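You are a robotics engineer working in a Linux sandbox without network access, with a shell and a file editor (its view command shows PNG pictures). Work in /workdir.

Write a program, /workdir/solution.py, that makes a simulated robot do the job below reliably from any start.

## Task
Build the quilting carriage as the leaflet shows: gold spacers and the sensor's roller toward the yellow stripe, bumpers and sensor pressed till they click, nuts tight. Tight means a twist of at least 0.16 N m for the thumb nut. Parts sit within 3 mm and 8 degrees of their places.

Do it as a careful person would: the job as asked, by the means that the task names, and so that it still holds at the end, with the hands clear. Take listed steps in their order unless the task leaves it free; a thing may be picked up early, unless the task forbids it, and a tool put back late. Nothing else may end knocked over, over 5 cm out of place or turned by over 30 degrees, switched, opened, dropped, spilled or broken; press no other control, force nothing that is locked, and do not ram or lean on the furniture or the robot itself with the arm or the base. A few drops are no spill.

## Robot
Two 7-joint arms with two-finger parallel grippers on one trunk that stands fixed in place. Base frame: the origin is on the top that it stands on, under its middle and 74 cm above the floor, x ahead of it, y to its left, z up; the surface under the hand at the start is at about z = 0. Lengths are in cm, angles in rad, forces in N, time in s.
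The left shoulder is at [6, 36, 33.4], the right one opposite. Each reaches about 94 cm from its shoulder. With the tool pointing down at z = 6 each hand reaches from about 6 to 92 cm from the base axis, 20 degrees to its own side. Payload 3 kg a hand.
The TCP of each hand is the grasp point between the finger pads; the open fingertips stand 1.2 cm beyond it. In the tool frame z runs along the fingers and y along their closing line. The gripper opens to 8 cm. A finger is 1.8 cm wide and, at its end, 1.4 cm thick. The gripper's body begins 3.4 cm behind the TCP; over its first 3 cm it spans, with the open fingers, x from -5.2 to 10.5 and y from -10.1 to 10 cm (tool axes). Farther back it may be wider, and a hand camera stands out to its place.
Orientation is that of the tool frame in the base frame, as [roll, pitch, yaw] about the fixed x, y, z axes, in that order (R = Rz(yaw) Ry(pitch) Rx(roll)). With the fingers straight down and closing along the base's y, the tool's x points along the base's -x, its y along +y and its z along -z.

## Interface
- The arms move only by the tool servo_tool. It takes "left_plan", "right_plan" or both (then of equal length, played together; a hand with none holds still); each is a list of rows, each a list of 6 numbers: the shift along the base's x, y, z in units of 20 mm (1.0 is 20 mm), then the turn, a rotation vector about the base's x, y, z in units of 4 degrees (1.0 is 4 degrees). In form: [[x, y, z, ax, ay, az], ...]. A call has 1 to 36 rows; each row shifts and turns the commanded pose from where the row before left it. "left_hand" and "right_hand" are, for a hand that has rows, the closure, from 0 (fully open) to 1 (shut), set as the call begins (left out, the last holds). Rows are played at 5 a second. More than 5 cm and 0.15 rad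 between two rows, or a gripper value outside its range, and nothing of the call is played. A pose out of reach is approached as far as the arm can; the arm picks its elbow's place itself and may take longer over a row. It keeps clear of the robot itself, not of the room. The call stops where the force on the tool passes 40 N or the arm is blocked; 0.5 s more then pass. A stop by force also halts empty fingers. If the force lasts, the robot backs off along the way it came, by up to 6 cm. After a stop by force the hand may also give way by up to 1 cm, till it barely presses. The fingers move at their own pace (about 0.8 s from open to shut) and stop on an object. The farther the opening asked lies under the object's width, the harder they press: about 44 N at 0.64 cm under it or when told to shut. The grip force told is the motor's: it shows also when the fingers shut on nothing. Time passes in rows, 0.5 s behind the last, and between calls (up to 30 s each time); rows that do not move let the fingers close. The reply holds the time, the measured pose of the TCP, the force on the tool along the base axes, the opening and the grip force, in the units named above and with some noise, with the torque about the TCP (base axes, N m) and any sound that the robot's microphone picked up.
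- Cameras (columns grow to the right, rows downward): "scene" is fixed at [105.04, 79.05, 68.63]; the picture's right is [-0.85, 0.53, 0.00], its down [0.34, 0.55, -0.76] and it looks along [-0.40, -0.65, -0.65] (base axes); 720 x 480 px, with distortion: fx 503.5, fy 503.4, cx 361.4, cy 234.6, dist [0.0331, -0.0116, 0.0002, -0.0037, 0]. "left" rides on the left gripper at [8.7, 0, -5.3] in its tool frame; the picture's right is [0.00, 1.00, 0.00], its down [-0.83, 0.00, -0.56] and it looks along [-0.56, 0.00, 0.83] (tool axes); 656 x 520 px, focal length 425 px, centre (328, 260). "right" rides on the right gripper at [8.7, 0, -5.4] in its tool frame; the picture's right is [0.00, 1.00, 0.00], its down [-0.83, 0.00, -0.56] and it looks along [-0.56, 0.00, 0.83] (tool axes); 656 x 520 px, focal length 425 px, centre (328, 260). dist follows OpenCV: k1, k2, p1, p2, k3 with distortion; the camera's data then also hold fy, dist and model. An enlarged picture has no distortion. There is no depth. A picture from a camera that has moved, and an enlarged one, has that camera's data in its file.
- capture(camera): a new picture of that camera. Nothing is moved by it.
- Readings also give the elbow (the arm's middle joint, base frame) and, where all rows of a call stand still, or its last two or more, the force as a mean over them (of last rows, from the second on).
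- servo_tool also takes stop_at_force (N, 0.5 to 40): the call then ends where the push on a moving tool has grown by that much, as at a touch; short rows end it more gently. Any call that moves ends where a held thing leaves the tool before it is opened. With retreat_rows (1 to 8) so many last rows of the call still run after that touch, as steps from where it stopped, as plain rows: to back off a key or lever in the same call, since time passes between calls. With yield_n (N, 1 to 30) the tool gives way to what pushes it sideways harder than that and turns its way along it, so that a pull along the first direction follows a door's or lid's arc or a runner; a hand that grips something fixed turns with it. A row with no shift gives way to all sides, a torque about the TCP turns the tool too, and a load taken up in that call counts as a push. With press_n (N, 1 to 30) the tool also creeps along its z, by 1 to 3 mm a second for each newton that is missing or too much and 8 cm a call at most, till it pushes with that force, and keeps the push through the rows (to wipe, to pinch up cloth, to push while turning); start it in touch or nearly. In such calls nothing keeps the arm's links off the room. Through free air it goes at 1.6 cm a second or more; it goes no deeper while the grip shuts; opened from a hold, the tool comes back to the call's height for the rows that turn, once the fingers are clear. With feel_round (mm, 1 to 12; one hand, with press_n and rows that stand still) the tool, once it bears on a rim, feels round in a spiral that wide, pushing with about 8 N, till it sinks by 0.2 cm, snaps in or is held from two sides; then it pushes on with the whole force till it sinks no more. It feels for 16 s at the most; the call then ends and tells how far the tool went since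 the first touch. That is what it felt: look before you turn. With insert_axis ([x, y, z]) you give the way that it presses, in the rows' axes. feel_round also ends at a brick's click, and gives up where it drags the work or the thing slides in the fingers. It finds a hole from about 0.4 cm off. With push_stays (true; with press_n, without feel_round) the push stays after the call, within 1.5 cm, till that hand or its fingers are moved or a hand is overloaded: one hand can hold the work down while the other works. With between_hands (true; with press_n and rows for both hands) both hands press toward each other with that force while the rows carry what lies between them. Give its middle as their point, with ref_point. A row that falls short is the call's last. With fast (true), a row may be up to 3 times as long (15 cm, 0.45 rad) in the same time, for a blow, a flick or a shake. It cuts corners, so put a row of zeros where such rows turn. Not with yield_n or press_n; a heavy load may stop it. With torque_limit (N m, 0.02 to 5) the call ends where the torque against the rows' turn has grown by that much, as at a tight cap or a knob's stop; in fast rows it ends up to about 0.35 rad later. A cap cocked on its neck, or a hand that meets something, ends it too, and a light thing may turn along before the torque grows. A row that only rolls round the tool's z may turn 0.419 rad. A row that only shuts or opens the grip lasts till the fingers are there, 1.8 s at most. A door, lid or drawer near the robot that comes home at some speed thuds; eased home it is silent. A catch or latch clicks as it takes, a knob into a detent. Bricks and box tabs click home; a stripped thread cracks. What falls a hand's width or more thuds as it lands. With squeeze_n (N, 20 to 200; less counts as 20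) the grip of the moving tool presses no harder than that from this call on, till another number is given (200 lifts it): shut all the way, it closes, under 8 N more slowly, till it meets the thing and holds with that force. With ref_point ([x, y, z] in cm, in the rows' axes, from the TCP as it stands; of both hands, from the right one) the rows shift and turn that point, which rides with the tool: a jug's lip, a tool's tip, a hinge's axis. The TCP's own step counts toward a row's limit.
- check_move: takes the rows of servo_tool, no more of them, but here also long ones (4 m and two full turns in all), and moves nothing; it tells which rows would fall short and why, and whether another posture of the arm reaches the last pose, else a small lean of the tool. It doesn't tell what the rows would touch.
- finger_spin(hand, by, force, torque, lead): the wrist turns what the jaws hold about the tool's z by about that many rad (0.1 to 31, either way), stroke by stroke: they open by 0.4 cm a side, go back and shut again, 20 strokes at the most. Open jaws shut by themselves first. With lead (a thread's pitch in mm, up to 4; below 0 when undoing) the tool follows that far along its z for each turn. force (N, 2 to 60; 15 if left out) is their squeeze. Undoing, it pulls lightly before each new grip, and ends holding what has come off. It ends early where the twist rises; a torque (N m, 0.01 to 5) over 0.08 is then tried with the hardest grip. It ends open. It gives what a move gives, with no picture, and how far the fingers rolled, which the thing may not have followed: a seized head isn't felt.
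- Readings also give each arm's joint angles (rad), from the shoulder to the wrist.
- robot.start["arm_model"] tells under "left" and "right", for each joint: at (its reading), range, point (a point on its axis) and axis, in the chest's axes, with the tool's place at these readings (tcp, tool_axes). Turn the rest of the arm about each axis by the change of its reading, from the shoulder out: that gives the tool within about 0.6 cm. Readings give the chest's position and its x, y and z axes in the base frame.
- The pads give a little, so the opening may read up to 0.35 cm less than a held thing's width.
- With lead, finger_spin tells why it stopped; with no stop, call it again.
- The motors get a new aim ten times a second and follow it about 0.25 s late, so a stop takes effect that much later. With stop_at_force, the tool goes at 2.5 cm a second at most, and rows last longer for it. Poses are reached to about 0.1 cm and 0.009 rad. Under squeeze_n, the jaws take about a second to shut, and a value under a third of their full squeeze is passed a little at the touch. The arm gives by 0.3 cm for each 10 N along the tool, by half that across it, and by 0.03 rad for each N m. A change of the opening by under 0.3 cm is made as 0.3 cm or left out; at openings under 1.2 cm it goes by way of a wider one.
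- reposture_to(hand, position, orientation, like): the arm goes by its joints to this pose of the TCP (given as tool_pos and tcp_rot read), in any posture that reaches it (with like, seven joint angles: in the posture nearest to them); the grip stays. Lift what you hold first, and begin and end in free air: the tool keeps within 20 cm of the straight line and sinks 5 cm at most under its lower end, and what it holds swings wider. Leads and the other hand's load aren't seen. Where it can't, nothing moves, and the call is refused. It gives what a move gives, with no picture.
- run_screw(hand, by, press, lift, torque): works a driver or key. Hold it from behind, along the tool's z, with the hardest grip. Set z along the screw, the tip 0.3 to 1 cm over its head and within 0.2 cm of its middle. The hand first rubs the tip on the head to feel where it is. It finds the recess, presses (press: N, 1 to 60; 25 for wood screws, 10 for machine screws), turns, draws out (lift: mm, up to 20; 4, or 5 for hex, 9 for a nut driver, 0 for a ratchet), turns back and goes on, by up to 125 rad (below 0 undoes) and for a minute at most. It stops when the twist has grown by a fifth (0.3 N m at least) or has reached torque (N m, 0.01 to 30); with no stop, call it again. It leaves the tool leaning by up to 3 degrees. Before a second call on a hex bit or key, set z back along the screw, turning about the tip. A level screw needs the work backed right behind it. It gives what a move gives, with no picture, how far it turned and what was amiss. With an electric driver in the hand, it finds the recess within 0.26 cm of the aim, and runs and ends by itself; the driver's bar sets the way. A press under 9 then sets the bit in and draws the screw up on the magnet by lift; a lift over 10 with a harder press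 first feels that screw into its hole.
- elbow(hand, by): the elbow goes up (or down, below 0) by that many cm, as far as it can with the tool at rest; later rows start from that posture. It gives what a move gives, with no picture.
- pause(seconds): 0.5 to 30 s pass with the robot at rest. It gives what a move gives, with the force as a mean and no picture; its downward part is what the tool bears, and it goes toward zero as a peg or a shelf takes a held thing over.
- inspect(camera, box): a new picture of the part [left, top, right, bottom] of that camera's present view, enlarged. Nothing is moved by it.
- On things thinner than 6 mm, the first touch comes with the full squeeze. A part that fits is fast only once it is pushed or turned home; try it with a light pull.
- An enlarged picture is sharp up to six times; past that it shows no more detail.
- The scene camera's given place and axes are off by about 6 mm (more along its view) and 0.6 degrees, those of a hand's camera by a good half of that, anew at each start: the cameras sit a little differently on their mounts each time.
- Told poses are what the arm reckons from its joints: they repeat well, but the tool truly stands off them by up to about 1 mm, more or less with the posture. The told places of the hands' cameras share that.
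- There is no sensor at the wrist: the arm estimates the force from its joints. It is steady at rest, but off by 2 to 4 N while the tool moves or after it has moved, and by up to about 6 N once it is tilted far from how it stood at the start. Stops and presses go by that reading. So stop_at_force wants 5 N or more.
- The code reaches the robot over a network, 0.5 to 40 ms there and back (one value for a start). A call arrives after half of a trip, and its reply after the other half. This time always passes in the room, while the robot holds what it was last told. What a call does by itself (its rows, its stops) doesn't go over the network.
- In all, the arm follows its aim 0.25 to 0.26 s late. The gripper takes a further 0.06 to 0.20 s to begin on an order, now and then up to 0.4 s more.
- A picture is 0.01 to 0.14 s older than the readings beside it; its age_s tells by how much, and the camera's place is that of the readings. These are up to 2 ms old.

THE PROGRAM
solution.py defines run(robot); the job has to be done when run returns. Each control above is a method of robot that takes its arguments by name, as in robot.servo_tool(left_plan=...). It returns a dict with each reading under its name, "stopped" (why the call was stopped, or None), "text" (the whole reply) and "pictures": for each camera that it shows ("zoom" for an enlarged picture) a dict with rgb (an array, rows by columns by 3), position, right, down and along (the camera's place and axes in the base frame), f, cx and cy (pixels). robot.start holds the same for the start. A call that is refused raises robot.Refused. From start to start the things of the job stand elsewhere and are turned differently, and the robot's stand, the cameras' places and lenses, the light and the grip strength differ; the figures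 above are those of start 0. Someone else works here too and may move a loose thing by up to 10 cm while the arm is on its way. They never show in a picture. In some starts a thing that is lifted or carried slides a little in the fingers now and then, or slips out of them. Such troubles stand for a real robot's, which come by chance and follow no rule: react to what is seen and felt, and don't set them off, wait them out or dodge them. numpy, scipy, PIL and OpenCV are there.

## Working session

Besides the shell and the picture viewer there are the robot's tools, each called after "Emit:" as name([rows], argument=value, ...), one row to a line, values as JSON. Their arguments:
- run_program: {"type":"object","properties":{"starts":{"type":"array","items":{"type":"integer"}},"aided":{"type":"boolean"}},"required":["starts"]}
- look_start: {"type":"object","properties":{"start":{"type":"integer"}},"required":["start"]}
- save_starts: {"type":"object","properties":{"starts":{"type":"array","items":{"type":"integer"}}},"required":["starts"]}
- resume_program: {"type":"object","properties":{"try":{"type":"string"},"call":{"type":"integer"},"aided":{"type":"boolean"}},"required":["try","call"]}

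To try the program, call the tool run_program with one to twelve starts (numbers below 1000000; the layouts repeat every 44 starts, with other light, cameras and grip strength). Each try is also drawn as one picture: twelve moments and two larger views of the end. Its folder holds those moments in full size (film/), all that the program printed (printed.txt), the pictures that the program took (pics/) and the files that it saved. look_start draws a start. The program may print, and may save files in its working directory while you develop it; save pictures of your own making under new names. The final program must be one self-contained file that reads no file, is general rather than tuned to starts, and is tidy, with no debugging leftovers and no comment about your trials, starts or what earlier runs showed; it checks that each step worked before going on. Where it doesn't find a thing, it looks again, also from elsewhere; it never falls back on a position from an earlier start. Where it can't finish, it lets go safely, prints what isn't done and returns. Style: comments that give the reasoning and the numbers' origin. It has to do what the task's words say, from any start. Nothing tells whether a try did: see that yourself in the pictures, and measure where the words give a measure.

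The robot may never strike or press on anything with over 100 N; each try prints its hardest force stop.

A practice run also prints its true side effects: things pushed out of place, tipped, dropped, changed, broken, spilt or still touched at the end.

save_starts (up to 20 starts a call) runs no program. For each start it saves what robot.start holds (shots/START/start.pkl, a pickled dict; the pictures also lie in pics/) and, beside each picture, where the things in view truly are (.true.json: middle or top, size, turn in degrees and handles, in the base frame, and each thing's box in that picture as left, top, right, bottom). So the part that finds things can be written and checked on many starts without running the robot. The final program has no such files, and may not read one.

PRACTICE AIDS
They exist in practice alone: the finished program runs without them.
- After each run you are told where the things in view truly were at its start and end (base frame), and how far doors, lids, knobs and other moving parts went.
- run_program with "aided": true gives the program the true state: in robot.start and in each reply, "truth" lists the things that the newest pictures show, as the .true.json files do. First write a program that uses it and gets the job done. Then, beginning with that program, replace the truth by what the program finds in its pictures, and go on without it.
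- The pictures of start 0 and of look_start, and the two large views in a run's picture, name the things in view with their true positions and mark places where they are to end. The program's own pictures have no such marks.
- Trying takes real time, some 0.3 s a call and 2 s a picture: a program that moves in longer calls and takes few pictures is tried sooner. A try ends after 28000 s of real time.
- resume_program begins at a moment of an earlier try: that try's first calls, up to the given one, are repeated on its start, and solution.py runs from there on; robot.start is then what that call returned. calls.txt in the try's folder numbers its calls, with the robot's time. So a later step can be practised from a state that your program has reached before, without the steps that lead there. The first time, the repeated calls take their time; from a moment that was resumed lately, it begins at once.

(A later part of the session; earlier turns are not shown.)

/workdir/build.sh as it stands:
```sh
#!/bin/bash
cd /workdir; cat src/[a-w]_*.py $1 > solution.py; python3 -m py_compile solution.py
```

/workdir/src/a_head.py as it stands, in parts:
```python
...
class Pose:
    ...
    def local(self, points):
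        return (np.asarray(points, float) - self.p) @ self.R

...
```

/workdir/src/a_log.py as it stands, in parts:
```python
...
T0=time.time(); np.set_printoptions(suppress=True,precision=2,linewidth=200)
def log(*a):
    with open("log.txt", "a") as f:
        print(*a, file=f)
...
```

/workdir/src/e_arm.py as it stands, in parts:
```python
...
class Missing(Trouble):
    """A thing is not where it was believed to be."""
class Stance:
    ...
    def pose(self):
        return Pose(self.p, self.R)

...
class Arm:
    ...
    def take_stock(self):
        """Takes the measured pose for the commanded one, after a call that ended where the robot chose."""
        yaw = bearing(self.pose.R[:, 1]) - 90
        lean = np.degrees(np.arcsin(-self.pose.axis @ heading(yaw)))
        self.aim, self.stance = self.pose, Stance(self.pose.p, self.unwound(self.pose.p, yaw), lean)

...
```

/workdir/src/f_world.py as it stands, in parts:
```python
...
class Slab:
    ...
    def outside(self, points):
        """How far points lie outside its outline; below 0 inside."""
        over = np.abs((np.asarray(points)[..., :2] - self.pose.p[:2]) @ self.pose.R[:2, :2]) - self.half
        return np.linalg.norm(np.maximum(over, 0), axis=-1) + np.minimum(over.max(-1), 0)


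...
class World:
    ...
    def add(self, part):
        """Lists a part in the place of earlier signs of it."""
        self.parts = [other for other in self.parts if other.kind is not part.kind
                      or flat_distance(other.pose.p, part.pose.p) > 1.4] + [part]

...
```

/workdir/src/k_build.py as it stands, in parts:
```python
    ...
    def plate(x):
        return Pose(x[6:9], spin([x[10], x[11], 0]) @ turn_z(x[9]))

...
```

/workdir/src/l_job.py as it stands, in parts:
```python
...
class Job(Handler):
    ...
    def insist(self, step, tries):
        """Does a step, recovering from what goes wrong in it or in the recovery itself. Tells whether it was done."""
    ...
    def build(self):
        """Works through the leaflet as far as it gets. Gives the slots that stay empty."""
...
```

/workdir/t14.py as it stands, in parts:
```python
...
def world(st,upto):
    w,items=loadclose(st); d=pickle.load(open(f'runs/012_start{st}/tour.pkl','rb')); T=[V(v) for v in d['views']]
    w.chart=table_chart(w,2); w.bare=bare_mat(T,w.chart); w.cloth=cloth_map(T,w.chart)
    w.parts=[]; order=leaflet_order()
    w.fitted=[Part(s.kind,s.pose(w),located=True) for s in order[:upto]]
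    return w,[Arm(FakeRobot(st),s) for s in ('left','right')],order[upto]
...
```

```bash
cd /workdir && for d in runs/02[1-9]_* runs/03*_*; do awk -v d=$(basename $d) '/^=====/{k=$2; t=$(NF-1)} /TROUBLE a part slipped|cannot be made out|has turned in/{print k, d, t}' $d/log.txt; done 2>/dev/null | sort | awk '{c[$1]++; s[$1]=s[$1]" "$2"@"int($3)} END{for(k in c)print k,c[k],s[k]}' | cut -c1-700; grep -A8 "^TIGHT 4[23]" -B7 runs/032_*/log.txt | grep "spin\|TIGHT" | cut -c1-170
```

```text
gold 12  024_start12@314 024_start12@453 024_start4@308 024_start47@343 024_start55@326 024_start55@383 024_start64@401 024_start64@532 030_start34@304 030_start39@331 030_start39@400 032_start199@295
wheel 18  021_start11@488 021_start7@487 023_start8@308 024_start12@630 024_start12@760 024_start47@668 030_start38@526 030_start85@573 030_start85@646 031_start150@575 031_start162@642 032_start195@456 032_start195@520 032_start200@477 032_start203@434 032_start203@490 032_start203@490 032_start208@472
washer 2  024_start55@1019 029_start27@865
round 7  021_start25@434 024_start47@477 024_start55@649 030_start85@404 031_start162@427 031_start173@437 032_start195@295
bumper 4  021_start25@114 024_start5@134 024_start64@129 029_start27@225
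thumb 1  024_start2@1342
sensor 5  024_start60@432 024_start60@804 024_start60@930 025_start60@235 025_start60@84
runs/032_start197/log.txt-spin 10.0 0.28 [60.67 22.51  6.3 ] -232 4.11 10.001 4 None 818.8 795
runs/032_start197/log.txt-spin 10.0 0.28 [60.64 22.47  5.89] -85 4.11 10.001 5 None 868.4 885
runs/032_start197/log.txt-spin 10.0 0.28 [60.81 22.43  5.81] -118 4.17 10.001 5 None 911.8 972
runs/032_start197/log.txt-spin 10.0 0.28 [60.8  22.39  5.8 ] -124 3.98 0.035 2 the twist at the wrist rose to the torque asked for 924.6 993
runs/032_start197/log.txt:TIGHT 42.004
runs/032_start205/log.txt-spin 10.0 0.28 [49.92 20.34  6.2 ] 113 4.11 10.001 4 None 1172.9 1461
runs/032_start205/log.txt-spin 10.0 0.28 [49.96 20.3   5.81] -100 4.11 10.001 5 None 1222.0 1546
runs/032_start205/log.txt-spin 10.0 0.28 [49.84 20.28  5.8 ] -133 4.07 10.001 5 None 1264.2 1625
runs/032_start205/log.txt-spin 10.0 0.28 [49.93 20.41  5.83] -144 3.98 3.264 5 the twist at the wrist rose to the torque asked for 1300.1 1696
runs/032_start205/log.txt:TIGHT 43.268
runs/032_start205/log.txt-spin 10.0 0.28 [49.48  5.6   6.04] 98 4.14 10.001 4 None 1401.2 1863
runs/032_start205/log.txt-spin 10.0 0.28 [49.5   5.67  5.77] -115 4.14 10.001 5 None 1450.9 1948
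runs/032_start205/log.txt-spin 10.0 0.28 [49.52  5.65  5.8 ] -148 4.07 10.001 5 None 1494.1 2033
runs/032_start205/log.txt-spin 10.0 0.28 [49.73  5.55  5.66] -186 3.98 0.663 2 the twist at the wrist rose to the torque asked for 1509.1 2061
runs/032_start205/log.txt:TIGHT 42.004
runs/032_start208/log.txt-spin 10.0 0.28 [61.19 21.77  6.12] -232 4.04 10.001 4 None 842.2 829
runs/032_start208/log.txt-spin 10.0 0.28 [61.2  21.74  5.8 ] -86 3.96 10.001 5 None 890.9 917
runs/032_start208/log.txt-spin 10.0 0.28 [61.23 21.78  5.66] -119 4.02 10.001 6 None 941.1 1012
runs/032_start208/log.txt-spin 10.0 0.28 [61.34 21.66  5.82] -56 4.08 3.054 5 the twist at the wrist rose to the torque asked for 976.7 1077
runs/032_start208/log.txt:TIGHT 43.058
```

```bash
cd /workdir && cat > src/x_drop2.py <<'EOF'


def run(robot):
    job = Job(robot)
    job.todo = job.todo[:11]
    rng = np.random.default_rng(int(abs(robot.start["left_tool_pos"][0]) * 100))
    play0, dropped = Arm.play, set()
    def play1(arm, poses, opening=None, **options):
        if arm.holding and job.grip is not None and job.todo and opening is None and not options and len(poses) >= 6 and job.todo[0] not in dropped:
            over = [k for k, p in enumerate(poses) if job.world.plate.outside(p.p) < 2]
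            if rng.random() < (0.75 if over else 0.25):
                dropped.add(job.todo[0])
                k = int(rng.choice(over)) if over and rng.random() < 0.8 else int(rng.integers(len(poses)))
                kind = job.grip.part.kind
                if k > 3:
                    play0(arm, poses[:k - 3])
                play0(arm, poses[max(0, k - 3):k + 1], min(8, arm.gap + 1.0))
                arm.take_stock()
                log("DROP", kind.name, job.world.plate.pose.local(arm.pose.p))
                T = robot.capture(camera=arm.side).get("truth", [])
                P = job.world.plate.pose
                log("TRUTH", [(P.local(t["centre"]).round(1).tolist(), t["tilt"]) for t in T if kind.name.split()[-1] in t["name"]])
                raise Missing("INJECTED drop")
        return play0(arm, poses, opening, **options)
    Arm.play = play1
    job.build()
    job.insist(job.withdraw, 2)
    log("GIVEUP" if job.todo else "DONE", round(time.time() - T0))
    print("LEFT", len(job.todo))
EOF
sed -i 's/^    job.todo = job.todo\[:11\]/    job.todo = job.todo[:11]\n    import builtins\n    globals()["print"] = lambda *a: None if str(a[0]).startswith("fitted") or "INJECTED" in str(a[0]) else builtins.print(*a)/' src/x_drop2.py && ./build.sh src/x_drop2.py
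```

```text
(no output)
```

Emit:
run_program(starts=[222,224,226,229,232,253,254,256,257,262], aided=true)

```text
start 222: the program crashed; ended at 3 s after 2 calls; force stops 0; side effects: none; picture: runs/033_start222/film.png
truly, at the start (base frame, cm): carriage plate middle [56.1, 13.8, 2.5], turned 89.0 degrees; hexagonal spacer middle [69.1, 14.4, 0.6], turned -169.0 degrees; steel washer middle [64.4, 34.5, 2.2], turned 90.0 degrees; grooved wheel middle [51.0, -21.0, 1.6], turned 90.0 degrees; hexagonal spacer middle [56.7, -27.3, 0.6], turned -21.0 degrees; grooved wheel middle [72.0, -22.1, 0.8], turned 48.0 degrees; steel washer middle [58.8, 34.5, 2.2], turned 90.0 degrees; round spacer middle [63.4, -4.5, 1.4], turned 115.0 degrees; steel washer middle [53.2, 34.5, 2.2], turned 90.0 degrees; grooved wheel middle [72.8, -9.9, 0.8], turned 66.0 degrees; round spacer middle [64.6, -8.9, 1.4], turned 92.0 degrees; grooved wheel middle [60.8, -17.8, 1.6], turned -172.0 degrees; steel washer middle [47.6, 34.5, 2.2], turned 90.0 degrees; thumb nut middle [71.0, 45.9, 0.8], turned 52.0 degrees; stitch sensor middle [50.9, 47.3, 2.2], turned 90.0 degrees; thumb nut middle [58.8, 40.3, 2.0], turned 90.0 degrees
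truly, at the end (base frame, cm): carriage plate middle [56.1, 13.8, 2.5], turned 89.0 degrees; hexagonal spacer middle [69.1, 14.4, 0.6], turned -169.0 degrees; steel washer middle [64.4, 34.5, 2.2], turned 90.0 degrees; grooved wheel middle [51.0, -21.0, 1.6], turned 90.0 degrees; hexagonal spacer middle [56.7, -27.3, 0.6], turned -21.0 degrees; grooved wheel middle [72.0, -22.1, 0.8], turned 48.0 degrees; steel washer middle [58.8, 34.5, 2.2], turned 90.0 degrees; round spacer middle [63.4, -4.5, 1.4], turned 115.0 degrees; steel washer middle [53.2, 34.5, 2.2], turned 90.0 degrees; grooved wheel middle [72.8, -9.9, 0.8], turned 66.0 degrees; round spacer middle [64.6, -8.9, 1.4], turned 92.0 degrees; grooved wheel middle [60.8, -17.8, 1.6], turned -172.0 degrees; steel washer middle [47.6, 34.5, 2.2], turned 90.0 degrees; thumb nut middle [71.0, 45.9, 0.8], turned 52.0 degrees; stitch sensor middle [50.9, 47.3, 2.2], turned 90.0 degrees; thumb nut middle [58.8, 40.3, 2.0], turned 90.0 degrees
h("solution.py")["run"](Robot())
  File "solution.py", line 2363, in run
    job.build()
    ~~~~~~~~~^^
  File "solution.py", line 2322, in build
    if all(self.insist(step, 3) for step in preparations):
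       ~~~^^^^^^^^^^^^^^^^^^^^^^^^^^^^^^^^^^^^^^^^^^^^^^^
  File "solution.py", line 2322, in <genexpr>
    if all(self.insist(step, 3) for step in preparations):
           ~~~~~~~~~~~^^^^^^^^^
  File "solution.py", line 2293, in insist
    step()
    ~~~~^^
  File "solution.py", line 2321, in <lambda>
    preparations = (self.find_plate, lambda: self.calibrate(right), lambda: self.calibrate(left), self.survey)
                                             ~~~~~~~~~~~~~~^^^^^^^
  File "solution.py", line 1794, in calibrate
    if self.go(arm, stance.shifted(0.3 * lean * heading(stance.yaw))):
       ~~~~~~~^^^^^^^^^^^^^^^^^^^^^^^^^^^^^^^^^^^^^^^^^^^^^^^^^^^^^^^
  File "solution.py", line 1726, in go
    self.park(other)
    ~~~~~~~~~^^^^^^^
  File "solution.py", line 1717, in park
    arm.move(path or next(filter(arm.can_follow, rises), [arm.stance]))
    ~~~~~~~~^^^^^^^^^^^^^^^^^^^^^^^^^^^^^^^^^^^^^^^^^^^^^^^^^^^^^^^^^^^
  File "solution.py", line 793, in move
    self.play([s.pose for s in batch], opening)
    ~~~~~~~~~^^^^^^^^^^^^^^^^^^^^^^^^^^^^^^^^^^
  File "solution.py", line 2361, in play1
    return play0(arm, poses, opening, **options)
  File "solution.py", line 775, in play
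    log("  ", self.side[0], len(rows), {k: v for k, v in options.items() if "hand" not in k} or "", self.pose.p.round(2), "miss", (self.pose.p - self.aim.p).round(2), "gap", self.gap, "q3", round(self.joints[2], 1), "sag", round(self.links(Stance(self.pose.p, bearing(self.pose.R[:, 1]) - 90, np.degrees(np.arcsin(-self.pose.axis @ heading(bearing(self.pose.R[:, 1]) - 90)))))[4, 2] - self.elbow[2]), (self.reply["stopped"] or "")[:75], self.reply.get("heard", ""))
    ~~~^^^^^^^^^^^^^^^^^^^^^^^^^^^^^^^^^^^^^^^^^^^^^^^^^^^^^^^^^^^^^^^^^^^^^^^^^^^^^^^^^^^^^^^^^^^^^^^^^^^^^^^^^^^^^^^^^^^^^^^^^^^^^^^^^^^^^^^^^^^^^^^^^^^^^^^^^^^^^^^^^^^^^^^^^^^^^^^^^^^^^^^^^^^^^^^^^^^^^^^^^^^^^^^^^^^^^^^^^^^^^^^^^^^^^^^^^^^^^^^^^^^^^^^^^^^^^^^^^^^^^^^^^^^^^^^^^^^^^^^^^^^^^^^^^^^^^^^^^^^^^^^^^^^^^^^^^^^^^^^^^^^^^^^^^^^^^^^^^^^^^^^^^^^^^^^^^^^^^^^^^^^^^^^^^^^^^^^^^^^^^^^^^^^^^^^^^^^^^^^^^^^^^^^^^^^^^^^^^^^^^^^^^^^^^^^^^^^^^^^^^^^^^^^^^^^^^^^^^^
  File "solution.py", line 89, in log
    print(*a, file=f)
    ~~~~~^^^^^^^^^^^^
TypeError: run.<locals>.<lambda>() got an unexpected keyword argument 'file'

start 224: the program crashed; ended at 3 s after 2 calls; force stops 0; side effects: none; picture: runs/033_start224/film.png
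truly, at the start (base frame, cm): carriage plate middle [57.1, 13.1, 2.5], turned 88.0 degrees; hexagonal spacer middle [43.2, 8.6, 0.6], turned -114.0 degrees; steel washer middle [64.4, 34.5, 2.2], turned 90.0 degrees; grooved wheel middle [50.4, -20.0, 1.6], turned 87.0 degrees; hexagonal spacer middle [59.5, -32.1, 0.6], turned -67.0 degrees; grooved wheel middle [57.5, -20.7, 1.6], turned -89.0 degrees; steel washer middle [58.8, 34.5, 2.2], turned 90.0 degrees; round spacer middle [56.3, -27.3, 0.6], turned 7.0 degrees; steel washer middle [53.2, 34.5, 2.2], turned 90.0 degrees; grooved wheel middle [42.5, -21.1, 1.3], turned -110.0 degrees; round spacer middle [72.7, -3.5, 0.6], turned 105.0 degrees; grooved wheel middle [71.7, 10.5, 0.8], turned -39.0 degrees; steel washer middle [47.6, 34.5, 2.2], turned 90.0 degrees; thumb nut middle [42.6, 52.1, 0.8], turned 153.0 degrees; stitch sensor middle [50.9, 47.3, 2.2], turned 90.0 degrees; thumb nut middle [58.8, 40.3, 2.0], turned 90.0 degrees
truly, at the end (base frame, cm): carriage plate middle [57.1, 13.1, 2.5], turned 88.0 degrees; hexagonal spacer middle [43.2, 8.6, 0.6], turned -114.0 degrees; steel washer middle [64.4, 34.5, 2.2], turned 90.0 degrees; grooved wheel middle [50.4, -20.0, 1.6], turned 87.0 degrees; hexagonal spacer middle [59.5, -32.1, 0.6], turned -67.0 degrees; grooved wheel middle [57.5, -20.7, 1.6], turned -89.0 degrees; steel washer middle [58.8, 34.5, 2.2], turned 90.0 degrees; round spacer middle [56.3, -27.3, 0.6], turned 7.0 degrees; steel washer middle [53.2, 34.5, 2.2], turned 90.0 degrees; grooved wheel middle [42.5, -21.1, 1.3], turned -110.0 degrees; round spacer middle [72.7, -3.5, 0.6], turned 105.0 degrees; grooved wheel middle [71.7, 10.5, 0.8], turned -39.0 degrees; steel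 washer middle [47.6, 34.5, 2.2], turned 90.0 degrees; thumb nut middle [42.6, 52.1, 0.8], turned 153.0 degrees; stitch sensor middle [50.9, 47.3, 2.2], turned 90.0 degrees; thumb nut middle [58.8, 40.3, 2.0], turned 90.0 degrees
h("solution.py")["run"](Robot())
  File "solution.py", line 2363, in run
    job.build()
    ~~~~~~~~~^^
  File "solution.py", line 2322, in build
    if all(self.insist(step, 3) for step in preparations):
       ~~~^^^^^^^^^^^^^^^^^^^^^^^^^^^^^^^^^^^^^^^^^^^^^^^
  File "solution.py", line 2322, in <genexpr>
    if all(self.insist(step, 3) for step in preparations):
           ~~~~~~~~~~~^^^^^^^^^
  File "solution.py", line 2293, in insist
    step()
    ~~~~^^
  File "solution.py", line 2321, in <lambda>
    preparations = (self.find_plate, lambda: self.calibrate(right), lambda: self.calibrate(left), self.survey)
                                             ~~~~~~~~~~~~~~^^^^^^^
  File "solution.py", line 1794, in calibrate
    if self.go(arm, stance.shifted(0.3 * lean * heading(stance.yaw))):
       ~~~~~~~^^^^^^^^^^^^^^^^^^^^^^^^^^^^^^^^^^^^^^^^^^^^^^^^^^^^^^^
  File "solution.py", line 1726, in go
    self.park(other)
    ~~~~~~~~~^^^^^^^
  File "solution.py", line 1717, in park
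    arm.move(path or next(filter(arm.can_follow, rises), [arm.stance]))
    ~~~~~~~~^^^^^^^^^^^^^^^^^^^^^^^^^^^^^^^^^^^^^^^^^^^^^^^^^^^^^^^^^^^
  File "solution.py", line 793, in move
    self.play([s.pose for s in batch], opening)
    ~~~~~~~~~^^^^^^^^^^^^^^^^^^^^^^^^^^^^^^^^^^
  File "solution.py", line 2361, in play1
    return play0(arm, poses, opening, **options)
  File "solution.py", line 775, in play
    log("  ", self.side[0], len(rows), {k: v for k, v in options.items() if "hand" not in k} or "", self.pose.p.round(2), "miss", (self.pose.p - self.aim.p).round(2), "gap", self.gap, "q3", round(self.joints[2], 1), "sag", round(self.links(Stance(self.pose.p, bearing(self.pose.R[:, 1]) - 90, np.degrees(np.arcsin(-self.pose.axis @ heading(bearing(self.pose.R[:, 1]) - 90)))))[4, 2] - self.elbow[2]), (self.reply["stopped"] or "")[:75], self.reply.get("heard", ""))
    ~~~^^^^^^^^^^^^^^^^^^^^^^^^^^^^^^^^^^^^^^^^^^^^^^^^^^^^^^^^^^^^^^^^^^^^^^^^^^^^^^^^^^^^^^^^^^^^^^^^^^^^^^^^^^^^^^^^^^^^^^^^^^^^^^^^^^^^^^^^^^^^^^^^^^^^^^^^^^^^^^^^^^^^^^^^^^^^^^^^^^^^^^^^^^^^^^^^^^^^^^^^^^^^^^^^^^^^^^^^^^^^^^^^^^^^^^^^^^^^^^^^^^^^^^^^^^^^^^^^^^^^^^^^^^^^^^^^^^^^^^^^^^^^^^^^^^^^^^^^^^^^^^^^^^^^^^^^^^^^^^^^^^^^^^^^^^^^^^^^^^^^^^^^^^^^^^^^^^^^^^^^^^^^^^^^^^^^^^^^^^^^^^^^^^^^^^^^^^^^^^^^^^^^^^^^^^^^^^^^^^^^^^^^^^^^^^^^^^^^^^^^^^^^^^^^^^^^^^^^^^
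  File "solution.py", line 89, in log
    print(*a, file=f)
    ~~~~~^^^^^^^^^^^^
TypeError: run.<locals>.<lambda>() got an unexpected keyword argument 'file'

start 226: the program crashed; ended at 2 s after 2 calls; force stops 0; side effects: none; picture: runs/033_start226/film.png
truly, at the start (base frame, cm): carriage plate middle [56.6, 12.4, 2.5], turned 93.0 degrees; hexagonal spacer middle [41.8, 10.1, 0.6], turned 105.0 degrees; steel washer middle [64.4, 34.5, 2.2], turned 90.0 degrees; grooved wheel middle [50.1, -21.0, 1.6], turned 92.0 degrees; hexagonal spacer middle [73.8, 19.2, 0.6], turned -119.0 degrees; grooved wheel middle [70.8, 3.9, 0.8], turned -125.0 degrees; steel washer middle [58.8, 34.5, 2.2], turned 90.0 degrees; round spacer middle [71.9, -6.1, 0.6], turned -177.0 degrees; steel washer middle [53.2, 34.5, 2.2], turned 90.0 degrees; grooved wheel middle [67.7, -15.8, 1.3], turned -82.0 degrees; round spacer middle [72.2, 13.4, 0.6], turned 71.0 degrees; grooved wheel middle [65.5, -25.0, 1.3], turned -58.0 degrees; steel washer middle [47.6, 34.5, 2.2], turned 90.0 degrees; thumb nut middle [69.0, 35.4, 0.8], turned 109.0 degrees; stitch sensor middle [50.9, 47.3, 2.2], turned 90.0 degrees; thumb nut middle [58.8, 40.3, 2.0], turned 90.0 degrees
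truly, at the end (base frame, cm): carriage plate middle [56.6, 12.4, 2.5], turned 93.0 degrees; hexagonal spacer middle [41.8, 10.1, 0.6], turned 105.0 degrees; steel washer middle [64.4, 34.5, 2.2], turned 90.0 degrees; grooved wheel middle [50.1, -21.0, 1.6], turned 92.0 degrees; hexagonal spacer middle [73.8, 19.2, 0.6], turned -119.0 degrees; grooved wheel middle [70.8, 3.9, 0.8], turned -125.0 degrees; steel washer middle [58.8, 34.5, 2.2], turned 90.0 degrees; round spacer middle [71.9, -6.1, 0.6], turned -177.0 degrees; steel washer middle [53.2, 34.5, 2.2], turned 90.0 degrees; grooved wheel middle [67.7, -15.8, 1.3], turned -82.0 degrees; round spacer middle [72.2, 13.4, 0.6], turned 71.0 degrees; grooved wheel middle [65.5, -25.0, 1.3], turned -58.0 degrees; steel washer middle [47.6, 34.5, 2.2], turned 90.0 degrees; thumb nut middle [69.0, 35.4, 0.8], turned 109.0 degrees; stitch sensor middle [50.9, 47.3, 2.2], turned 90.0 degrees; thumb nut middle [58.8, 40.3, 2.0], turned 90.0 degrees
h("solution.py")["run"](Robot())
  File "solution.py", line 2363, in run
    job.build()
    ~~~~~~~~~^^
  File "solution.py", line 2322, in build
    if all(self.insist(step, 3) for step in preparations):
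       ~~~^^^^^^^^^^^^^^^^^^^^^^^^^^^^^^^^^^^^^^^^^^^^^^^
  File "solution.py", line 2322, in <genexpr>
    if all(self.insist(step, 3) for step in preparations):
           ~~~~~~~~~~~^^^^^^^^^
  File "solution.py", line 2293, in insist
    step()
    ~~~~^^
  File "solution.py", line 2321, in <lambda>
    preparations = (self.find_plate, lambda: self.calibrate(right), lambda: self.calibrate(left), self.survey)
                                             ~~~~~~~~~~~~~~^^^^^^^
  File "solution.py", line 1794, in calibrate
    if self.go(arm, stance.shifted(0.3 * lean * heading(stance.yaw))):
       ~~~~~~~^^^^^^^^^^^^^^^^^^^^^^^^^^^^^^^^^^^^^^^^^^^^^^^^^^^^^^^
  File "solution.py", line 1726, in go
    self.park(other)
    ~~~~~~~~~^^^^^^^
  File "solution.py", line 1717, in park
    arm.move(path or next(filter(arm.can_follow, rises), [arm.stance]))
    ~~~~~~~~^^^^^^^^^^^^^^^^^^^^^^^^^^^^^^^^^^^^^^^^^^^^^^^^^^^^^^^^^^^
  File "solution.py", line 793, in move
    self.play([s.pose for s in batch], opening)
    ~~~~~~~~~^^^^^^^^^^^^^^^^^^^^^^^^^^^^^^^^^^
  File "solution.py", line 2361, in play1
    return play0(arm, poses, opening, **options)
  File "solution.py", line 775, in play
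    log("  ", self.side[0], len(rows), {k: v for k, v in options.items() if "hand" not in k} or "", self.pose.p.round(2), "miss", (self.pose.p - self.aim.p).round(2), "gap", self.gap, "q3", round(self.joints[2], 1), "sag", round(self.links(Stance(self.pose.p, bearing(self.pose.R[:, 1]) - 90, np.degrees(np.arcsin(-self.pose.axis @ heading(bearing(self.pose.R[:, 1]) - 90)))))[4, 2] - self.elbow[2]), (self.reply["stopped"] or "")[:75], self.reply.get("heard", ""))
    ~~~^^^^^^^^^^^^^^^^^^^^^^^^^^^^^^^^^^^^^^^^^^^^^^^^^^^^^^^^^^^^^^^^^^^^^^^^^^^^^^^^^^^^^^^^^^^^^^^^^^^^^^^^^^^^^^^^^^^^^^^^^^^^^^^^^^^^^^^^^^^^^^^^^^^^^^^^^^^^^^^^^^^^^^^^^^^^^^^^^^^^^^^^^^^^^^^^^^^^^^^^^^^^^^^^^^^^^^^^^^^^^^^^^^^^^^^^^^^^^^^^^^^^^^^^^^^^^^^^^^^^^^^^^^^^^^^^^^^^^^^^^^^^^^^^^^^^^^^^^^^^^^^^^^^^^^^^^^^^^^^^^^^^^^^^^^^^^^^^^^^^^^^^^^^^^^^^^^^^^^^^^^^^^^^^^^^^^^^^^^^^^^^^^^^^^^^^^^^^^^^^^^^^^^^^^^^^^^^^^^^^^^^^^^^^^^^^^^^^^^^^^^^^^^^^^^^^^^^^^^
  File "solution.py", line 89, in log
    print(*a, file=f)
    ~~~~~^^^^^^^^^^^^
TypeError: run.<locals>.<lambda>() got an unexpected keyword argument 'file'

start 229: the program crashed; ended at 2 s after 2 calls; force stops 0; side effects: none; picture: runs/033_start229/film.png
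truly, at the start (base frame, cm): carriage plate middle [57.5, 12.1, 2.5], turned 91.0 degrees; hexagonal spacer middle [74.7, 14.3, 0.6], turned -128.0 degrees; steel washer middle [64.4, 34.5, 2.2], turned 90.0 degrees; grooved wheel middle [51.0, -21.0, 1.6], turned 90.0 degrees; hexagonal spacer middle [56.3, -8.1, 1.4], turned 69.0 degrees; grooved wheel middle [73.2, -13.0, 0.8], turned -15.0 degrees; steel washer middle [58.8, 34.5, 2.2], turned 90.0 degrees; round spacer middle [33.4, -16.5, 0.6], turned -36.0 degrees; steel washer middle [53.2, 34.5, 2.2], turned 90.0 degrees; grooved wheel middle [43.3, -17.8, 1.3], turned -48.0 degrees; round spacer middle [67.1, -23.7, 1.4], turned -96.0 degrees; grooved wheel middle [53.2, -28.8, 0.8], turned -110.0 degrees; steel washer middle [47.6, 34.5, 2.2], turned 90.0 degrees; thumb nut middle [44.8, 47.0, 2.0], turned -56.0 degrees; stitch sensor middle [50.9, 47.3, 2.2], turned 90.0 degrees; thumb nut middle [58.8, 40.3, 2.0], turned 90.0 degrees
truly, at the end (base frame, cm): carriage plate middle [57.5, 12.1, 2.5], turned 91.0 degrees; hexagonal spacer middle [74.7, 14.3, 0.6], turned -128.0 degrees; steel washer middle [64.4, 34.5, 2.2], turned 90.0 degrees; grooved wheel middle [51.0, -21.0, 1.6], turned 90.0 degrees; hexagonal spacer middle [56.3, -8.1, 1.4], turned 69.0 degrees; grooved wheel middle [73.2, -13.0, 0.8], turned -15.0 degrees; steel washer middle [58.8, 34.5, 2.2], turned 90.0 degrees; round spacer middle [33.4, -16.5, 0.6], turned -36.0 degrees; steel washer middle [53.2, 34.5, 2.2], turned 90.0 degrees; grooved wheel middle [43.3, -17.8, 1.3], turned -48.0 degrees; round spacer middle [67.1, -23.7, 1.4], turned -96.0 degrees; grooved wheel middle [53.2, -28.8, 0.8], turned -110.0 degrees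; steel washer middle [47.6, 34.5, 2.2], turned 90.0 degrees; thumb nut middle [44.8, 47.0, 2.0], turned -56.0 degrees; stitch sensor middle [50.9, 47.3, 2.2], turned 90.0 degrees; thumb nut middle [58.8, 40.3, 2.0], turned 90.0 degrees
h("solution.py")["run"](Robot())
  File "solution.py", line 2363, in run
    job.build()
    ~~~~~~~~~^^
  File "solution.py", line 2322, in build
    if all(self.insist(step, 3) for step in preparations):
       ~~~^^^^^^^^^^^^^^^^^^^^^^^^^^^^^^^^^^^^^^^^^^^^^^^
  File "solution.py", line 2322, in <genexpr>
    if all(self.insist(step, 3) for step in preparations):
           ~~~~~~~~~~~^^^^^^^^^
  File "solution.py", line 2293, in insist
    step()
    ~~~~^^
  File "solution.py", line 2321, in <lambda>
    preparations = (self.find_plate, lambda: self.calibrate(right), lambda: self.calibrate(left), self.survey)
                                             ~~~~~~~~~~~~~~^^^^^^^
  File "solution.py", line 1794, in calibrate
    if self.go(arm, stance.shifted(0.3 * lean * heading(stance.yaw))):
       ~~~~~~~^^^^^^^^^^^^^^^^^^^^^^^^^^^^^^^^^^^^^^^^^^^^^^^^^^^^^^^
  File "solution.py", line 1726, in go
    self.park(other)
    ~~~~~~~~~^^^^^^^
  File "solution.py", line 1717, in park
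    arm.move(path or next(filter(arm.can_follow, rises), [arm.stance]))
    ~~~~~~~~^^^^^^^^^^^^^^^^^^^^^^^^^^^^^^^^^^^^^^^^^^^^^^^^^^^^^^^^^^^
  File "solution.py", line 793, in move
    self.play([s.pose for s in batch], opening)
    ~~~~~~~~~^^^^^^^^^^^^^^^^^^^^^^^^^^^^^^^^^^
  File "solution.py", line 2361, in play1
    return play0(arm, poses, opening, **options)
  File "solution.py", line 775, in play
    log("  ", self.side[0], len(rows), {k: v for k, v in options.items() if "hand" not in k} or "", self.pose.p.round(2), "miss", (self.pose.p - self.aim.p).round(2), "gap", self.gap, "q3", round(self.joints[2], 1), "sag", round(self.links(Stance(self.pose.p, bearing(self.pose.R[:, 1]) - 90, np.degrees(np.arcsin(-self.pose.axis @ heading(bearing(self.pose.R[:, 1]) - 90)))))[4, 2] - self.elbow[2]), (self.reply["stopped"] or "")[:75], self.reply.get("heard", ""))
    ~~~^^^^^^^^^^^^^^^^^^^^^^^^^^^^^^^^^^^^^^^^^^^^^^^^^^^^^^^^^^^^^^^^^^^^^^^^^^^^^^^^^^^^^^^^^^^^^^^^^^^^^^^^^^^^^^^^^^^^^^^^^^^^^^^^^^^^^^^^^^^^^^^^^^^^^^^^^^^^^^^^^^^^^^^^^^^^^^^^^^^^^^^^^^^^^^^^^^^^^^^^^^^^^^^^^^^^^^^^^^^^^^^^^^^^^^^^^^^^^^^^^^^^^^^^^^^^^^^^^^^^^^^^^^^^^^^^^^^^^^^^^^^^^^^^^^^^^^^^^^^^^^^^^^^^^^^^^^^^^^^^^^^^^^^^^^^^^^^^^^^^^^^^^^^^^^^^^^^^^^^^^^^^^^^^^^^^^^^^^^^^^^^^^^^^^^^^^^^^^^^^^^^^^^^^^^^^^^^^^^^^^^^^^^^^^^^^^^^^^^^^^^^^^^^^^^^^^^^^^^
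  File "solution.py", line 89, in log
    print(*a, file=f)
    ~~~~~^^^^^^^^^^^^
TypeError: run.<locals>.<lambda>() got an unexpected keyword argument 'file'

start 232: the program crashed; ended at 2 s after 2 calls; force stops 0; side effects: none; picture: runs/033_start232/film.png
truly, at the start (base frame, cm): carriage plate middle [57.0, 13.0, 2.5], turned 87.0 degrees; hexagonal spacer middle [66.6, -17.7, 1.4], turned -60.0 degrees; steel washer middle [64.4, 34.5, 2.2], turned 90.0 degrees; grooved wheel middle [51.0, -21.0, 1.6], turned 90.0 degrees; hexagonal spacer middle [71.9, 8.5, 0.6], turned 83.0 degrees; grooved wheel middle [62.8, -5.1, 1.6], turned 64.0 degrees; steel washer middle [58.8, 34.5, 2.2], turned 90.0 degrees; round spacer middle [72.6, -12.3, 0.6], turned -134.0 degrees; steel washer middle [53.2, 34.5, 2.2], turned 90.0 degrees; grooved wheel middle [61.3, -29.4, 0.8], turned 144.0 degrees; round spacer middle [33.9, -24.7, 0.6], turned 159.0 degrees; grooved wheel middle [42.6, -17.1, 1.2], turned 179.0 degrees; steel washer middle [47.6, 34.5, 2.2], turned 90.0 degrees; thumb nut middle [47.0, 53.2, 0.8], turned -145.0 degrees; stitch sensor middle [50.9, 47.3, 2.2], turned 90.0 degrees; thumb nut middle [58.8, 40.3, 2.0], turned 90.0 degrees
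truly, at the end (base frame, cm): carriage plate middle [57.0, 13.0, 2.5], turned 87.0 degrees; hexagonal spacer middle [66.6, -17.7, 1.4], turned -60.0 degrees; steel washer middle [64.4, 34.5, 2.2], turned 90.0 degrees; grooved wheel middle [51.0, -21.0, 1.6], turned 90.0 degrees; hexagonal spacer middle [71.9, 8.5, 0.6], turned 83.0 degrees; grooved wheel middle [62.8, -5.1, 1.6], turned 64.0 degrees; steel washer middle [58.8, 34.5, 2.2], turned 90.0 degrees; round spacer middle [72.6, -12.3, 0.6], turned -134.0 degrees; steel washer middle [53.2, 34.5, 2.2], turned 90.0 degrees; grooved wheel middle [61.3, -29.4, 0.8], turned 144.0 degrees; round spacer middle [33.9, -24.7, 0.6], turned 159.0 degrees; grooved wheel middle [42.6, -17.1, 1.2], turned 179.0 degrees; steel washer middle [47.6, 34.5, 2.2], turned 90.0 degrees; thumb nut middle [47.0, 53.2, 0.8], turned -145.0 degrees; stitch sensor middle [50.9, 47.3, 2.2], turned 90.0 degrees; thumb nut middle [58.8, 40.3, 2.0], turned 90.0 degrees
h("solution.py")["run"](Robot())
  File "solution.py", line 2363, in run
    job.build()
    ~~~~~~~~~^^
  File "solution.py", line 2322, in build
    if all(self.insist(step, 3) for step in preparations):
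       ~~~^^^^^^^^^^^^^^^^^^^^^^^^^^^^^^^^^^^^^^^^^^^^^^^
  File "solution.py", line 2322, in <genexpr>
    if all(self.insist(step, 3) for step in preparations):
           ~~~~~~~~~~~^^^^^^^^^
  File "solution.py", line 2293, in insist
    step()
    ~~~~^^
  File "solution.py", line 2321, in <lambda>
    preparations = (self.find_plate, lambda: self.calibrate(right), lambda: self.calibrate(left), self.survey)
                                             ~~~~~~~~~~~~~~^^^^^^^
  File "solution.py", line 1794, in calibrate
    if self.go(arm, stance.shifted(0.3 * lean * heading(stance.yaw))):
       ~~~~~~~^^^^^^^^^^^^^^^^^^^^^^^^^^^^^^^^^^^^^^^^^^^^^^^^^^^^^^^
  File "solution.py", line 1726, in go
    self.park(other)
    ~~~~~~~~~^^^^^^^
  File "solution.py", line 1717, in park
    arm.move(path or next(filter(arm.can_follow, rises), [arm.stance]))
    ~~~~~~~~^^^^^^^^^^^^^^^^^^^^^^^^^^^^^^^^^^^^^^^^^^^^^^^^^^^^^^^^^^^
  File "solution.py", line 793, in move
    self.play([s.pose for s in batch], opening)
    ~~~~~~~~~^^^^^^^^^^^^^^^^^^^^^^^^^^^^^^^^^^
  File "solution.py", line 2361, in play1
    return play0(arm, poses, opening, **options)
  File "solution.py", line 775, in play
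    log("  ", self.side[0], len(rows), {k: v for k, v in options.items() if "hand" not in k} or "", self.pose.p.round(2), "miss", (self.pose.p - self.aim.p).round(2), "gap", self.gap, "q3", round(self.joints[2], 1), "sag", round(self.links(Stance(self.pose.p, bearing(self.pose.R[:, 1]) - 90, np.degrees(np.arcsin(-self.pose.axis @ heading(bearing(self.pose.R[:, 1]) - 90)))))[4, 2] - self.elbow[2]), (self.reply["stopped"] or "")[:75], self.reply.get("heard", ""))
    ~~~^^^^^^^^^^^^^^^^^^^^^^^^^^^^^^^^^^^^^^^^^^^^^^^^^^^^^^^^^^^^^^^^^^^^^^^^^^^^^^^^^^^^^^^^^^^^^^^^^^^^^^^^^^^^^^^^^^^^^^^^^^^^^^^^^^^^^^^^^^^^^^^^^^^^^^^^^^^^^^^^^^^^^^^^^^^^^^^^^^^^^^^^^^^^^^^^^^^^^^^^^^^^^^^^^^^^^^^^^^^^^^^^^^^^^^^^^^^^^^^^^^^^^^^^^^^^^^^^^^^^^^^^^^^^^^^^^^^^^^^^^^^^^^^^^^^^^^^^^^^^^^^^^^^^^^^^^^^^^^^^^^^^^^^^^^^^^^^^^^^^^^^^^^^^^^^^^^^^^^^^^^^^^^^^^^^^^^^^^^^^^^^^^^^^^^^^^^^^^^^^^^^^^^^^^^^^^^^^^^^^^^^^^^^^^^^^^^^^^^^^^^^^^^^^^^^^^^^^^^
  File "solution.py", line 89, in log
    print(*a, file=f)
    ~~~~~^^^^^^^^^^^^
TypeError: run.<locals>.<lambda>() got an unexpected keyword argument 'file'

start 253: the program crashed; ended at 2 s after 2 calls; force stops 0; side effects: none; picture: runs/033_start253/film.png
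truly, at the start (base frame, cm): carriage plate middle [57.9, 16.5, 2.5], turned 88.0 degrees; hexagonal spacer middle [49.1, -6.5, 1.4], turned -57.0 degrees; steel washer middle [64.4, 34.5, 2.2], turned 90.0 degrees; grooved wheel middle [51.0, -21.0, 1.6], turned 90.0 degrees; hexagonal spacer middle [41.0, 12.6, 0.6], turned 127.0 degrees; grooved wheel middle [42.8, -30.7, 0.8], turned 145.0 degrees; steel washer middle [58.8, 34.5, 2.2], turned 90.0 degrees; round spacer middle [51.5, 0.2, 0.6], turned -37.0 degrees; steel washer middle [53.2, 34.5, 2.2], turned 90.0 degrees; grooved wheel middle [73.0, -4.1, 0.8], turned 113.0 degrees; round spacer middle [50.9, -30.9, 0.6], turned -43.0 degrees; grooved wheel middle [37.9, -19.8, 0.8], turned -70.0 degrees; steel washer middle [47.6, 34.5, 2.2], turned 90.0 degrees; thumb nut middle [42.7, 43.0, 0.8], turned 99.0 degrees; stitch sensor middle [50.9, 47.3, 2.2], turned 90.0 degrees; thumb nut middle [58.8, 40.3, 2.0], turned 90.0 degrees
truly, at the end (base frame, cm): carriage plate middle [57.9, 16.5, 2.5], turned 88.0 degrees; hexagonal spacer middle [49.1, -6.5, 1.4], turned -57.0 degrees; steel washer middle [64.4, 34.5, 2.2], turned 90.0 degrees; grooved wheel middle [51.0, -21.0, 1.6], turned 90.0 degrees; hexagonal spacer middle [41.0, 12.6, 0.6], turned 127.0 degrees; grooved wheel middle [42.8, -30.7, 0.8], turned 145.0 degrees; steel washer middle [58.8, 34.5, 2.2], turned 90.0 degrees; round spacer middle [51.5, 0.2, 0.6], turned -37.0 degrees; steel washer middle [53.2, 34.5, 2.2], turned 90.0 degrees; grooved wheel middle [73.0, -4.1, 0.8], turned 113.0 degrees; round spacer middle [50.9, -30.9, 0.6], turned -43.0 degrees; grooved wheel middle [37.9, -19.8, 0.8], turned -70.0 degrees; steel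 washer middle [47.6, 34.5, 2.2], turned 90.0 degrees; thumb nut middle [42.7, 43.0, 0.8], turned 99.0 degrees; stitch sensor middle [50.9, 47.3, 2.2], turned 90.0 degrees; thumb nut middle [58.8, 40.3, 2.0], turned 90.0 degrees
h("solution.py")["run"](Robot())
  File "solution.py", line 2363, in run
    job.build()
    ~~~~~~~~~^^
  File "solution.py", line 2322, in build
    if all(self.insist(step, 3) for step in preparations):
       ~~~^^^^^^^^^^^^^^^^^^^^^^^^^^^^^^^^^^^^^^^^^^^^^^^
  File "solution.py", line 2322, in <genexpr>
    if all(self.insist(step, 3) for step in preparations):
           ~~~~~~~~~~~^^^^^^^^^
  File "solution.py", line 2293, in insist
    step()
    ~~~~^^
  File "solution.py", line 2321, in <lambda>
    preparations = (self.find_plate, lambda: self.calibrate(right), lambda: self.calibrate(left), self.survey)
                                             ~~~~~~~~~~~~~~^^^^^^^
  File "solution.py", line 1794, in calibrate
    if self.go(arm, stance.shifted(0.3 * lean * heading(stance.yaw))):
       ~~~~~~~^^^^^^^^^^^^^^^^^^^^^^^^^^^^^^^^^^^^^^^^^^^^^^^^^^^^^^^
  File "solution.py", line 1726, in go
    self.park(other)
    ~~~~~~~~~^^^^^^^
  File "solution.py", line 1717, in park
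    arm.move(path or next(filter(arm.can_follow, rises), [arm.stance]))
    ~~~~~~~~^^^^^^^^^^^^^^^^^^^^^^^^^^^^^^^^^^^^^^^^^^^^^^^^^^^^^^^^^^^
  File "solution.py", line 793, in move
    self.play([s.pose for s in batch], opening)
    ~~~~~~~~~^^^^^^^^^^^^^^^^^^^^^^^^^^^^^^^^^^
  File "solution.py", line 2361, in play1
    return play0(arm, poses, opening, **options)
  File "solution.py", line 775, in play
    log("  ", self.side[0], len(rows), {k: v for k, v in options.items() if "hand" not in k} or "", self.pose.p.round(2), "miss", (self.pose.p - self.aim.p).round(2), "gap", self.gap, "q3", round(self.joints[2], 1), "sag", round(self.links(Stance(self.pose.p, bearing(self.pose.R[:, 1]) - 90, np.degrees(np.arcsin(-self.pose.axis @ heading(bearing(self.pose.R[:, 1]) - 90)))))[4, 2] - self.elbow[2]), (self.reply["stopped"] or "")[:75], self.reply.get("heard", ""))
    ~~~^^^^^^^^^^^^^^^^^^^^^^^^^^^^^^^^^^^^^^^^^^^^^^^^^^^^^^^^^^^^^^^^^^^^^^^^^^^^^^^^^^^^^^^^^^^^^^^^^^^^^^^^^^^^^^^^^^^^^^^^^^^^^^^^^^^^^^^^^^^^^^^^^^^^^^^^^^^^^^^^^^^^^^^^^^^^^^^^^^^^^^^^^^^^^^^^^^^^^^^^^^^^^^^^^^^^^^^^^^^^^^^^^^^^^^^^^^^^^^^^^^^^^^^^^^^^^^^^^^^^^^^^^^^^^^^^^^^^^^^^^^^^^^^^^^^^^^^^^^^^^^^^^^^^^^^^^^^^^^^^^^^^^^^^^^^^^^^^^^^^^^^^^^^^^^^^^^^^^^^^^^^^^^^^^^^^^^^^^^^^^^^^^^^^^^^^^^^^^^^^^^^^^^^^^^^^^^^^^^^^^^^^^^^^^^^^^^^^^^^^^^^^^^^^^^^^^^^^^^
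  File "solution.py", line 89, in log
    print(*a, file=f)
    ~~~~~^^^^^^^^^^^^
TypeError: run.<locals>.<lambda>() got an unexpected keyword argument 'file'

start 254: the program crashed; ended at 3 s after 2 calls; force stops 0; side effects: none; picture: runs/033_start254/film.png
truly, at the start (base frame, cm): carriage plate middle [56.7, 15.2, 2.5], turned 89.0 degrees; hexagonal spacer middle [70.1, -0.7, 0.6], turned -104.0 degrees; steel washer middle [64.4, 34.5, 2.2], turned 90.0 degrees; grooved wheel middle [51.0, -21.0, 1.6], turned 90.0 degrees; hexagonal spacer middle [73.6, -18.7, 0.6], turned 166.0 degrees; grooved wheel middle [43.3, -16.4, 1.3], turned -167.0 degrees; steel washer middle [58.8, 34.5, 2.2], turned 90.0 degrees; round spacer middle [73.6, 12.3, 0.6], turned -60.0 degrees; steel washer middle [53.2, 34.5, 2.2], turned 90.0 degrees; grooved wheel middle [36.8, -26.5, 0.8], turned 5.0 degrees; round spacer middle [59.7, -21.0, 1.4], turned 69.0 degrees; grooved wheel middle [52.9, -3.6, 1.6], turned -87.0 degrees; steel washer middle [47.6, 34.5, 2.2], turned 90.0 degrees; thumb nut middle [47.2, 40.9, 2.0], turned 11.0 degrees; stitch sensor middle [50.9, 47.3, 2.2], turned 90.0 degrees; thumb nut middle [58.8, 40.3, 2.0], turned 90.0 degrees
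truly, at the end (base frame, cm): carriage plate middle [56.7, 15.2, 2.5], turned 89.0 degrees; hexagonal spacer middle [70.1, -0.7, 0.6], turned -104.0 degrees; steel washer middle [64.4, 34.5, 2.2], turned 90.0 degrees; grooved wheel middle [51.0, -21.0, 1.6], turned 90.0 degrees; hexagonal spacer middle [73.6, -18.7, 0.6], turned 166.0 degrees; grooved wheel middle [43.3, -16.4, 1.3], turned -167.0 degrees; steel washer middle [58.8, 34.5, 2.2], turned 90.0 degrees; round spacer middle [73.6, 12.3, 0.6], turned -60.0 degrees; steel washer middle [53.2, 34.5, 2.2], turned 90.0 degrees; grooved wheel middle [36.8, -26.5, 0.8], turned 5.0 degrees; round spacer middle [59.7, -21.0, 1.4], turned 69.0 degrees; grooved wheel middle [52.9, -3.6, 1.6], turned -87.0 degrees; steel washer middle [47.6, 34.5, 2.2], turned 90.0 degrees; thumb nut middle [47.2, 40.9, 2.0], turned 11.0 degrees; stitch sensor middle [50.9, 47.3, 2.2], turned 90.0 degrees; thumb nut middle [58.8, 40.3, 2.0], turned 90.0 degrees
h("solution.py")["run"](Robot())
  File "solution.py", line 2363, in run
    job.build()
    ~~~~~~~~~^^
  File "solution.py", line 2322, in build
    if all(self.insist(step, 3) for step in preparations):
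       ~~~^^^^^^^^^^^^^^^^^^^^^^^^^^^^^^^^^^^^^^^^^^^^^^^
  File "solution.py", line 2322, in <genexpr>
    if all(self.insist(step, 3) for step in preparations):
           ~~~~~~~~~~~^^^^^^^^^
  File "solution.py", line 2293, in insist
    step()
    ~~~~^^
  File "solution.py", line 2321, in <lambda>
    preparations = (self.find_plate, lambda: self.calibrate(right), lambda: self.calibrate(left), self.survey)
                                             ~~~~~~~~~~~~~~^^^^^^^
  File "solution.py", line 1794, in calibrate
    if self.go(arm, stance.shifted(0.3 * lean * heading(stance.yaw))):
       ~~~~~~~^^^^^^^^^^^^^^^^^^^^^^^^^^^^^^^^^^^^^^^^^^^^^^^^^^^^^^^
  File "solution.py", line 1726, in go
    self.park(other)
    ~~~~~~~~~^^^^^^^
  File "solution.py", line 1717, in park
    arm.move(path or next(filter(arm.can_follow, rises), [arm.stance]))
    ~~~~~~~~^^^^^^^^^^^^^^^^^^^^^^^^^^^^^^^^^^^^^^^^^^^^^^^^^^^^^^^^^^^
  File "solution.py", line 793, in move
    self.play([s.pose for s in batch], opening)
    ~~~~~~~~~^^^^^^^^^^^^^^^^^^^^^^^^^^^^^^^^^^
  File "solution.py", line 2361, in play1
    return play0(arm, poses, opening, **options)
  File "solution.py", line 775, in play
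    log("  ", self.side[0], len(rows), {k: v for k, v in options.items() if "hand" not in k} or "", self.pose.p.round(2), "miss", (self.pose.p - self.aim.p).round(2), "gap", self.gap, "q3", round(self.joints[2], 1), "sag", round(self.links(Stance(self.pose.p, bearing(self.pose.R[:, 1]) - 90, np.degrees(np.arcsin(-self.pose.axis @ heading(bearing(self.pose.R[:, 1]) - 90)))))[4, 2] - self.elbow[2]), (self.reply["stopped"] or "")[:75], self.reply.get("heard", ""))
    ~~~^^^^^^^^^^^^^^^^^^^^^^^^^^^^^^^^^^^^^^^^^^^^^^^^^^^^^^^^^^^^^^^^^^^^^^^^^^^^^^^^^^^^^^^^^^^^^^^^^^^^^^^^^^^^^^^^^^^^^^^^^^^^^^^^^^^^^^^^^^^^^^^^^^^^^^^^^^^^^^^^^^^^^^^^^^^^^^^^^^^^^^^^^^^^^^^^^^^^^^^^^^^^^^^^^^^^^^^^^^^^^^^^^^^^^^^^^^^^^^^^^^^^^^^^^^^^^^^^^^^^^^^^^^^^^^^^^^^^^^^^^^^^^^^^^^^^^^^^^^^^^^^^^^^^^^^^^^^^^^^^^^^^^^^^^^^^^^^^^^^^^^^^^^^^^^^^^^^^^^^^^^^^^^^^^^^^^^^^^^^^^^^^^^^^^^^^^^^^^^^^^^^^^^^^^^^^^^^^^^^^^^^^^^^^^^^^^^^^^^^^^^^^^^^^^^^^^^^^^^
  File "solution.py", line 89, in log
    print(*a, file=f)
    ~~~~~^^^^^^^^^^^^
TypeError: run.<locals>.<lambda>() got an unexpected keyword argument 'file'

start 256: the program crashed; ended at 2 s after 2 calls; force stops 0; side effects: none; picture: runs/033_start256/film.png
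truly, at the start (base frame, cm): carriage plate middle [56.1, 14.9, 2.5], turned 92.0 degrees; hexagonal spacer middle [68.9, 2.3, 0.6], turned 143.0 degrees; steel washer middle [64.4, 34.5, 2.2], turned 90.0 degrees; grooved wheel middle [51.0, -21.0, 1.6], turned 90.0 degrees; hexagonal spacer middle [46.4, -6.9, 1.4], turned -60.0 degrees; grooved wheel middle [71.5, -12.6, 0.8], turned -24.0 degrees; steel washer middle [58.8, 34.5, 2.2], turned 90.0 degrees; round spacer middle [42.1, 12.6, 0.6], turned 63.0 degrees; steel washer middle [53.2, 34.5, 2.2], turned 90.0 degrees; grooved wheel middle [54.0, -5.2, 1.6], turned 77.0 degrees; round spacer middle [71.1, 21.8, 0.6], turned 50.0 degrees; grooved wheel middle [65.0, -32.0, 0.8], turned -28.0 degrees; steel washer middle [47.6, 34.5, 2.2], turned 90.0 degrees; thumb nut middle [42.7, 45.6, 0.8], turned -27.0 degrees; stitch sensor middle [50.9, 47.3, 2.2], turned 90.0 degrees; thumb nut middle [58.8, 40.3, 2.0], turned 90.0 degrees
truly, at the end (base frame, cm): carriage plate middle [56.1, 14.9, 2.5], turned 92.0 degrees; hexagonal spacer middle [68.9, 2.3, 0.6], turned 143.0 degrees; steel washer middle [64.4, 34.5, 2.2], turned 90.0 degrees; grooved wheel middle [51.0, -21.0, 1.6], turned 90.0 degrees; hexagonal spacer middle [46.4, -6.9, 1.4], turned -60.0 degrees; grooved wheel middle [71.5, -12.6, 0.8], turned -24.0 degrees; steel washer middle [58.8, 34.5, 2.2], turned 90.0 degrees; round spacer middle [42.1, 12.6, 0.6], turned 63.0 degrees; steel washer middle [53.2, 34.5, 2.2], turned 90.0 degrees; grooved wheel middle [54.0, -5.2, 1.6], turned 77.0 degrees; round spacer middle [71.1, 21.8, 0.6], turned 50.0 degrees; grooved wheel middle [65.0, -32.0, 0.8], turned -28.0 degrees; steel washer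 middle [47.6, 34.5, 2.2], turned 90.0 degrees; thumb nut middle [42.7, 45.6, 0.8], turned -27.0 degrees; stitch sensor middle [50.9, 47.3, 2.2], turned 90.0 degrees; thumb nut middle [58.8, 40.3, 2.0], turned 90.0 degrees
h("solution.py")["run"](Robot())
  File "solution.py", line 2363, in run
    job.build()
    ~~~~~~~~~^^
  File "solution.py", line 2322, in build
    if all(self.insist(step, 3) for step in preparations):
       ~~~^^^^^^^^^^^^^^^^^^^^^^^^^^^^^^^^^^^^^^^^^^^^^^^
  File "solution.py", line 2322, in <genexpr>
    if all(self.insist(step, 3) for step in preparations):
           ~~~~~~~~~~~^^^^^^^^^
  File "solution.py", line 2293, in insist
    step()
    ~~~~^^
  File "solution.py", line 2321, in <lambda>
    preparations = (self.find_plate, lambda: self.calibrate(right), lambda: self.calibrate(left), self.survey)
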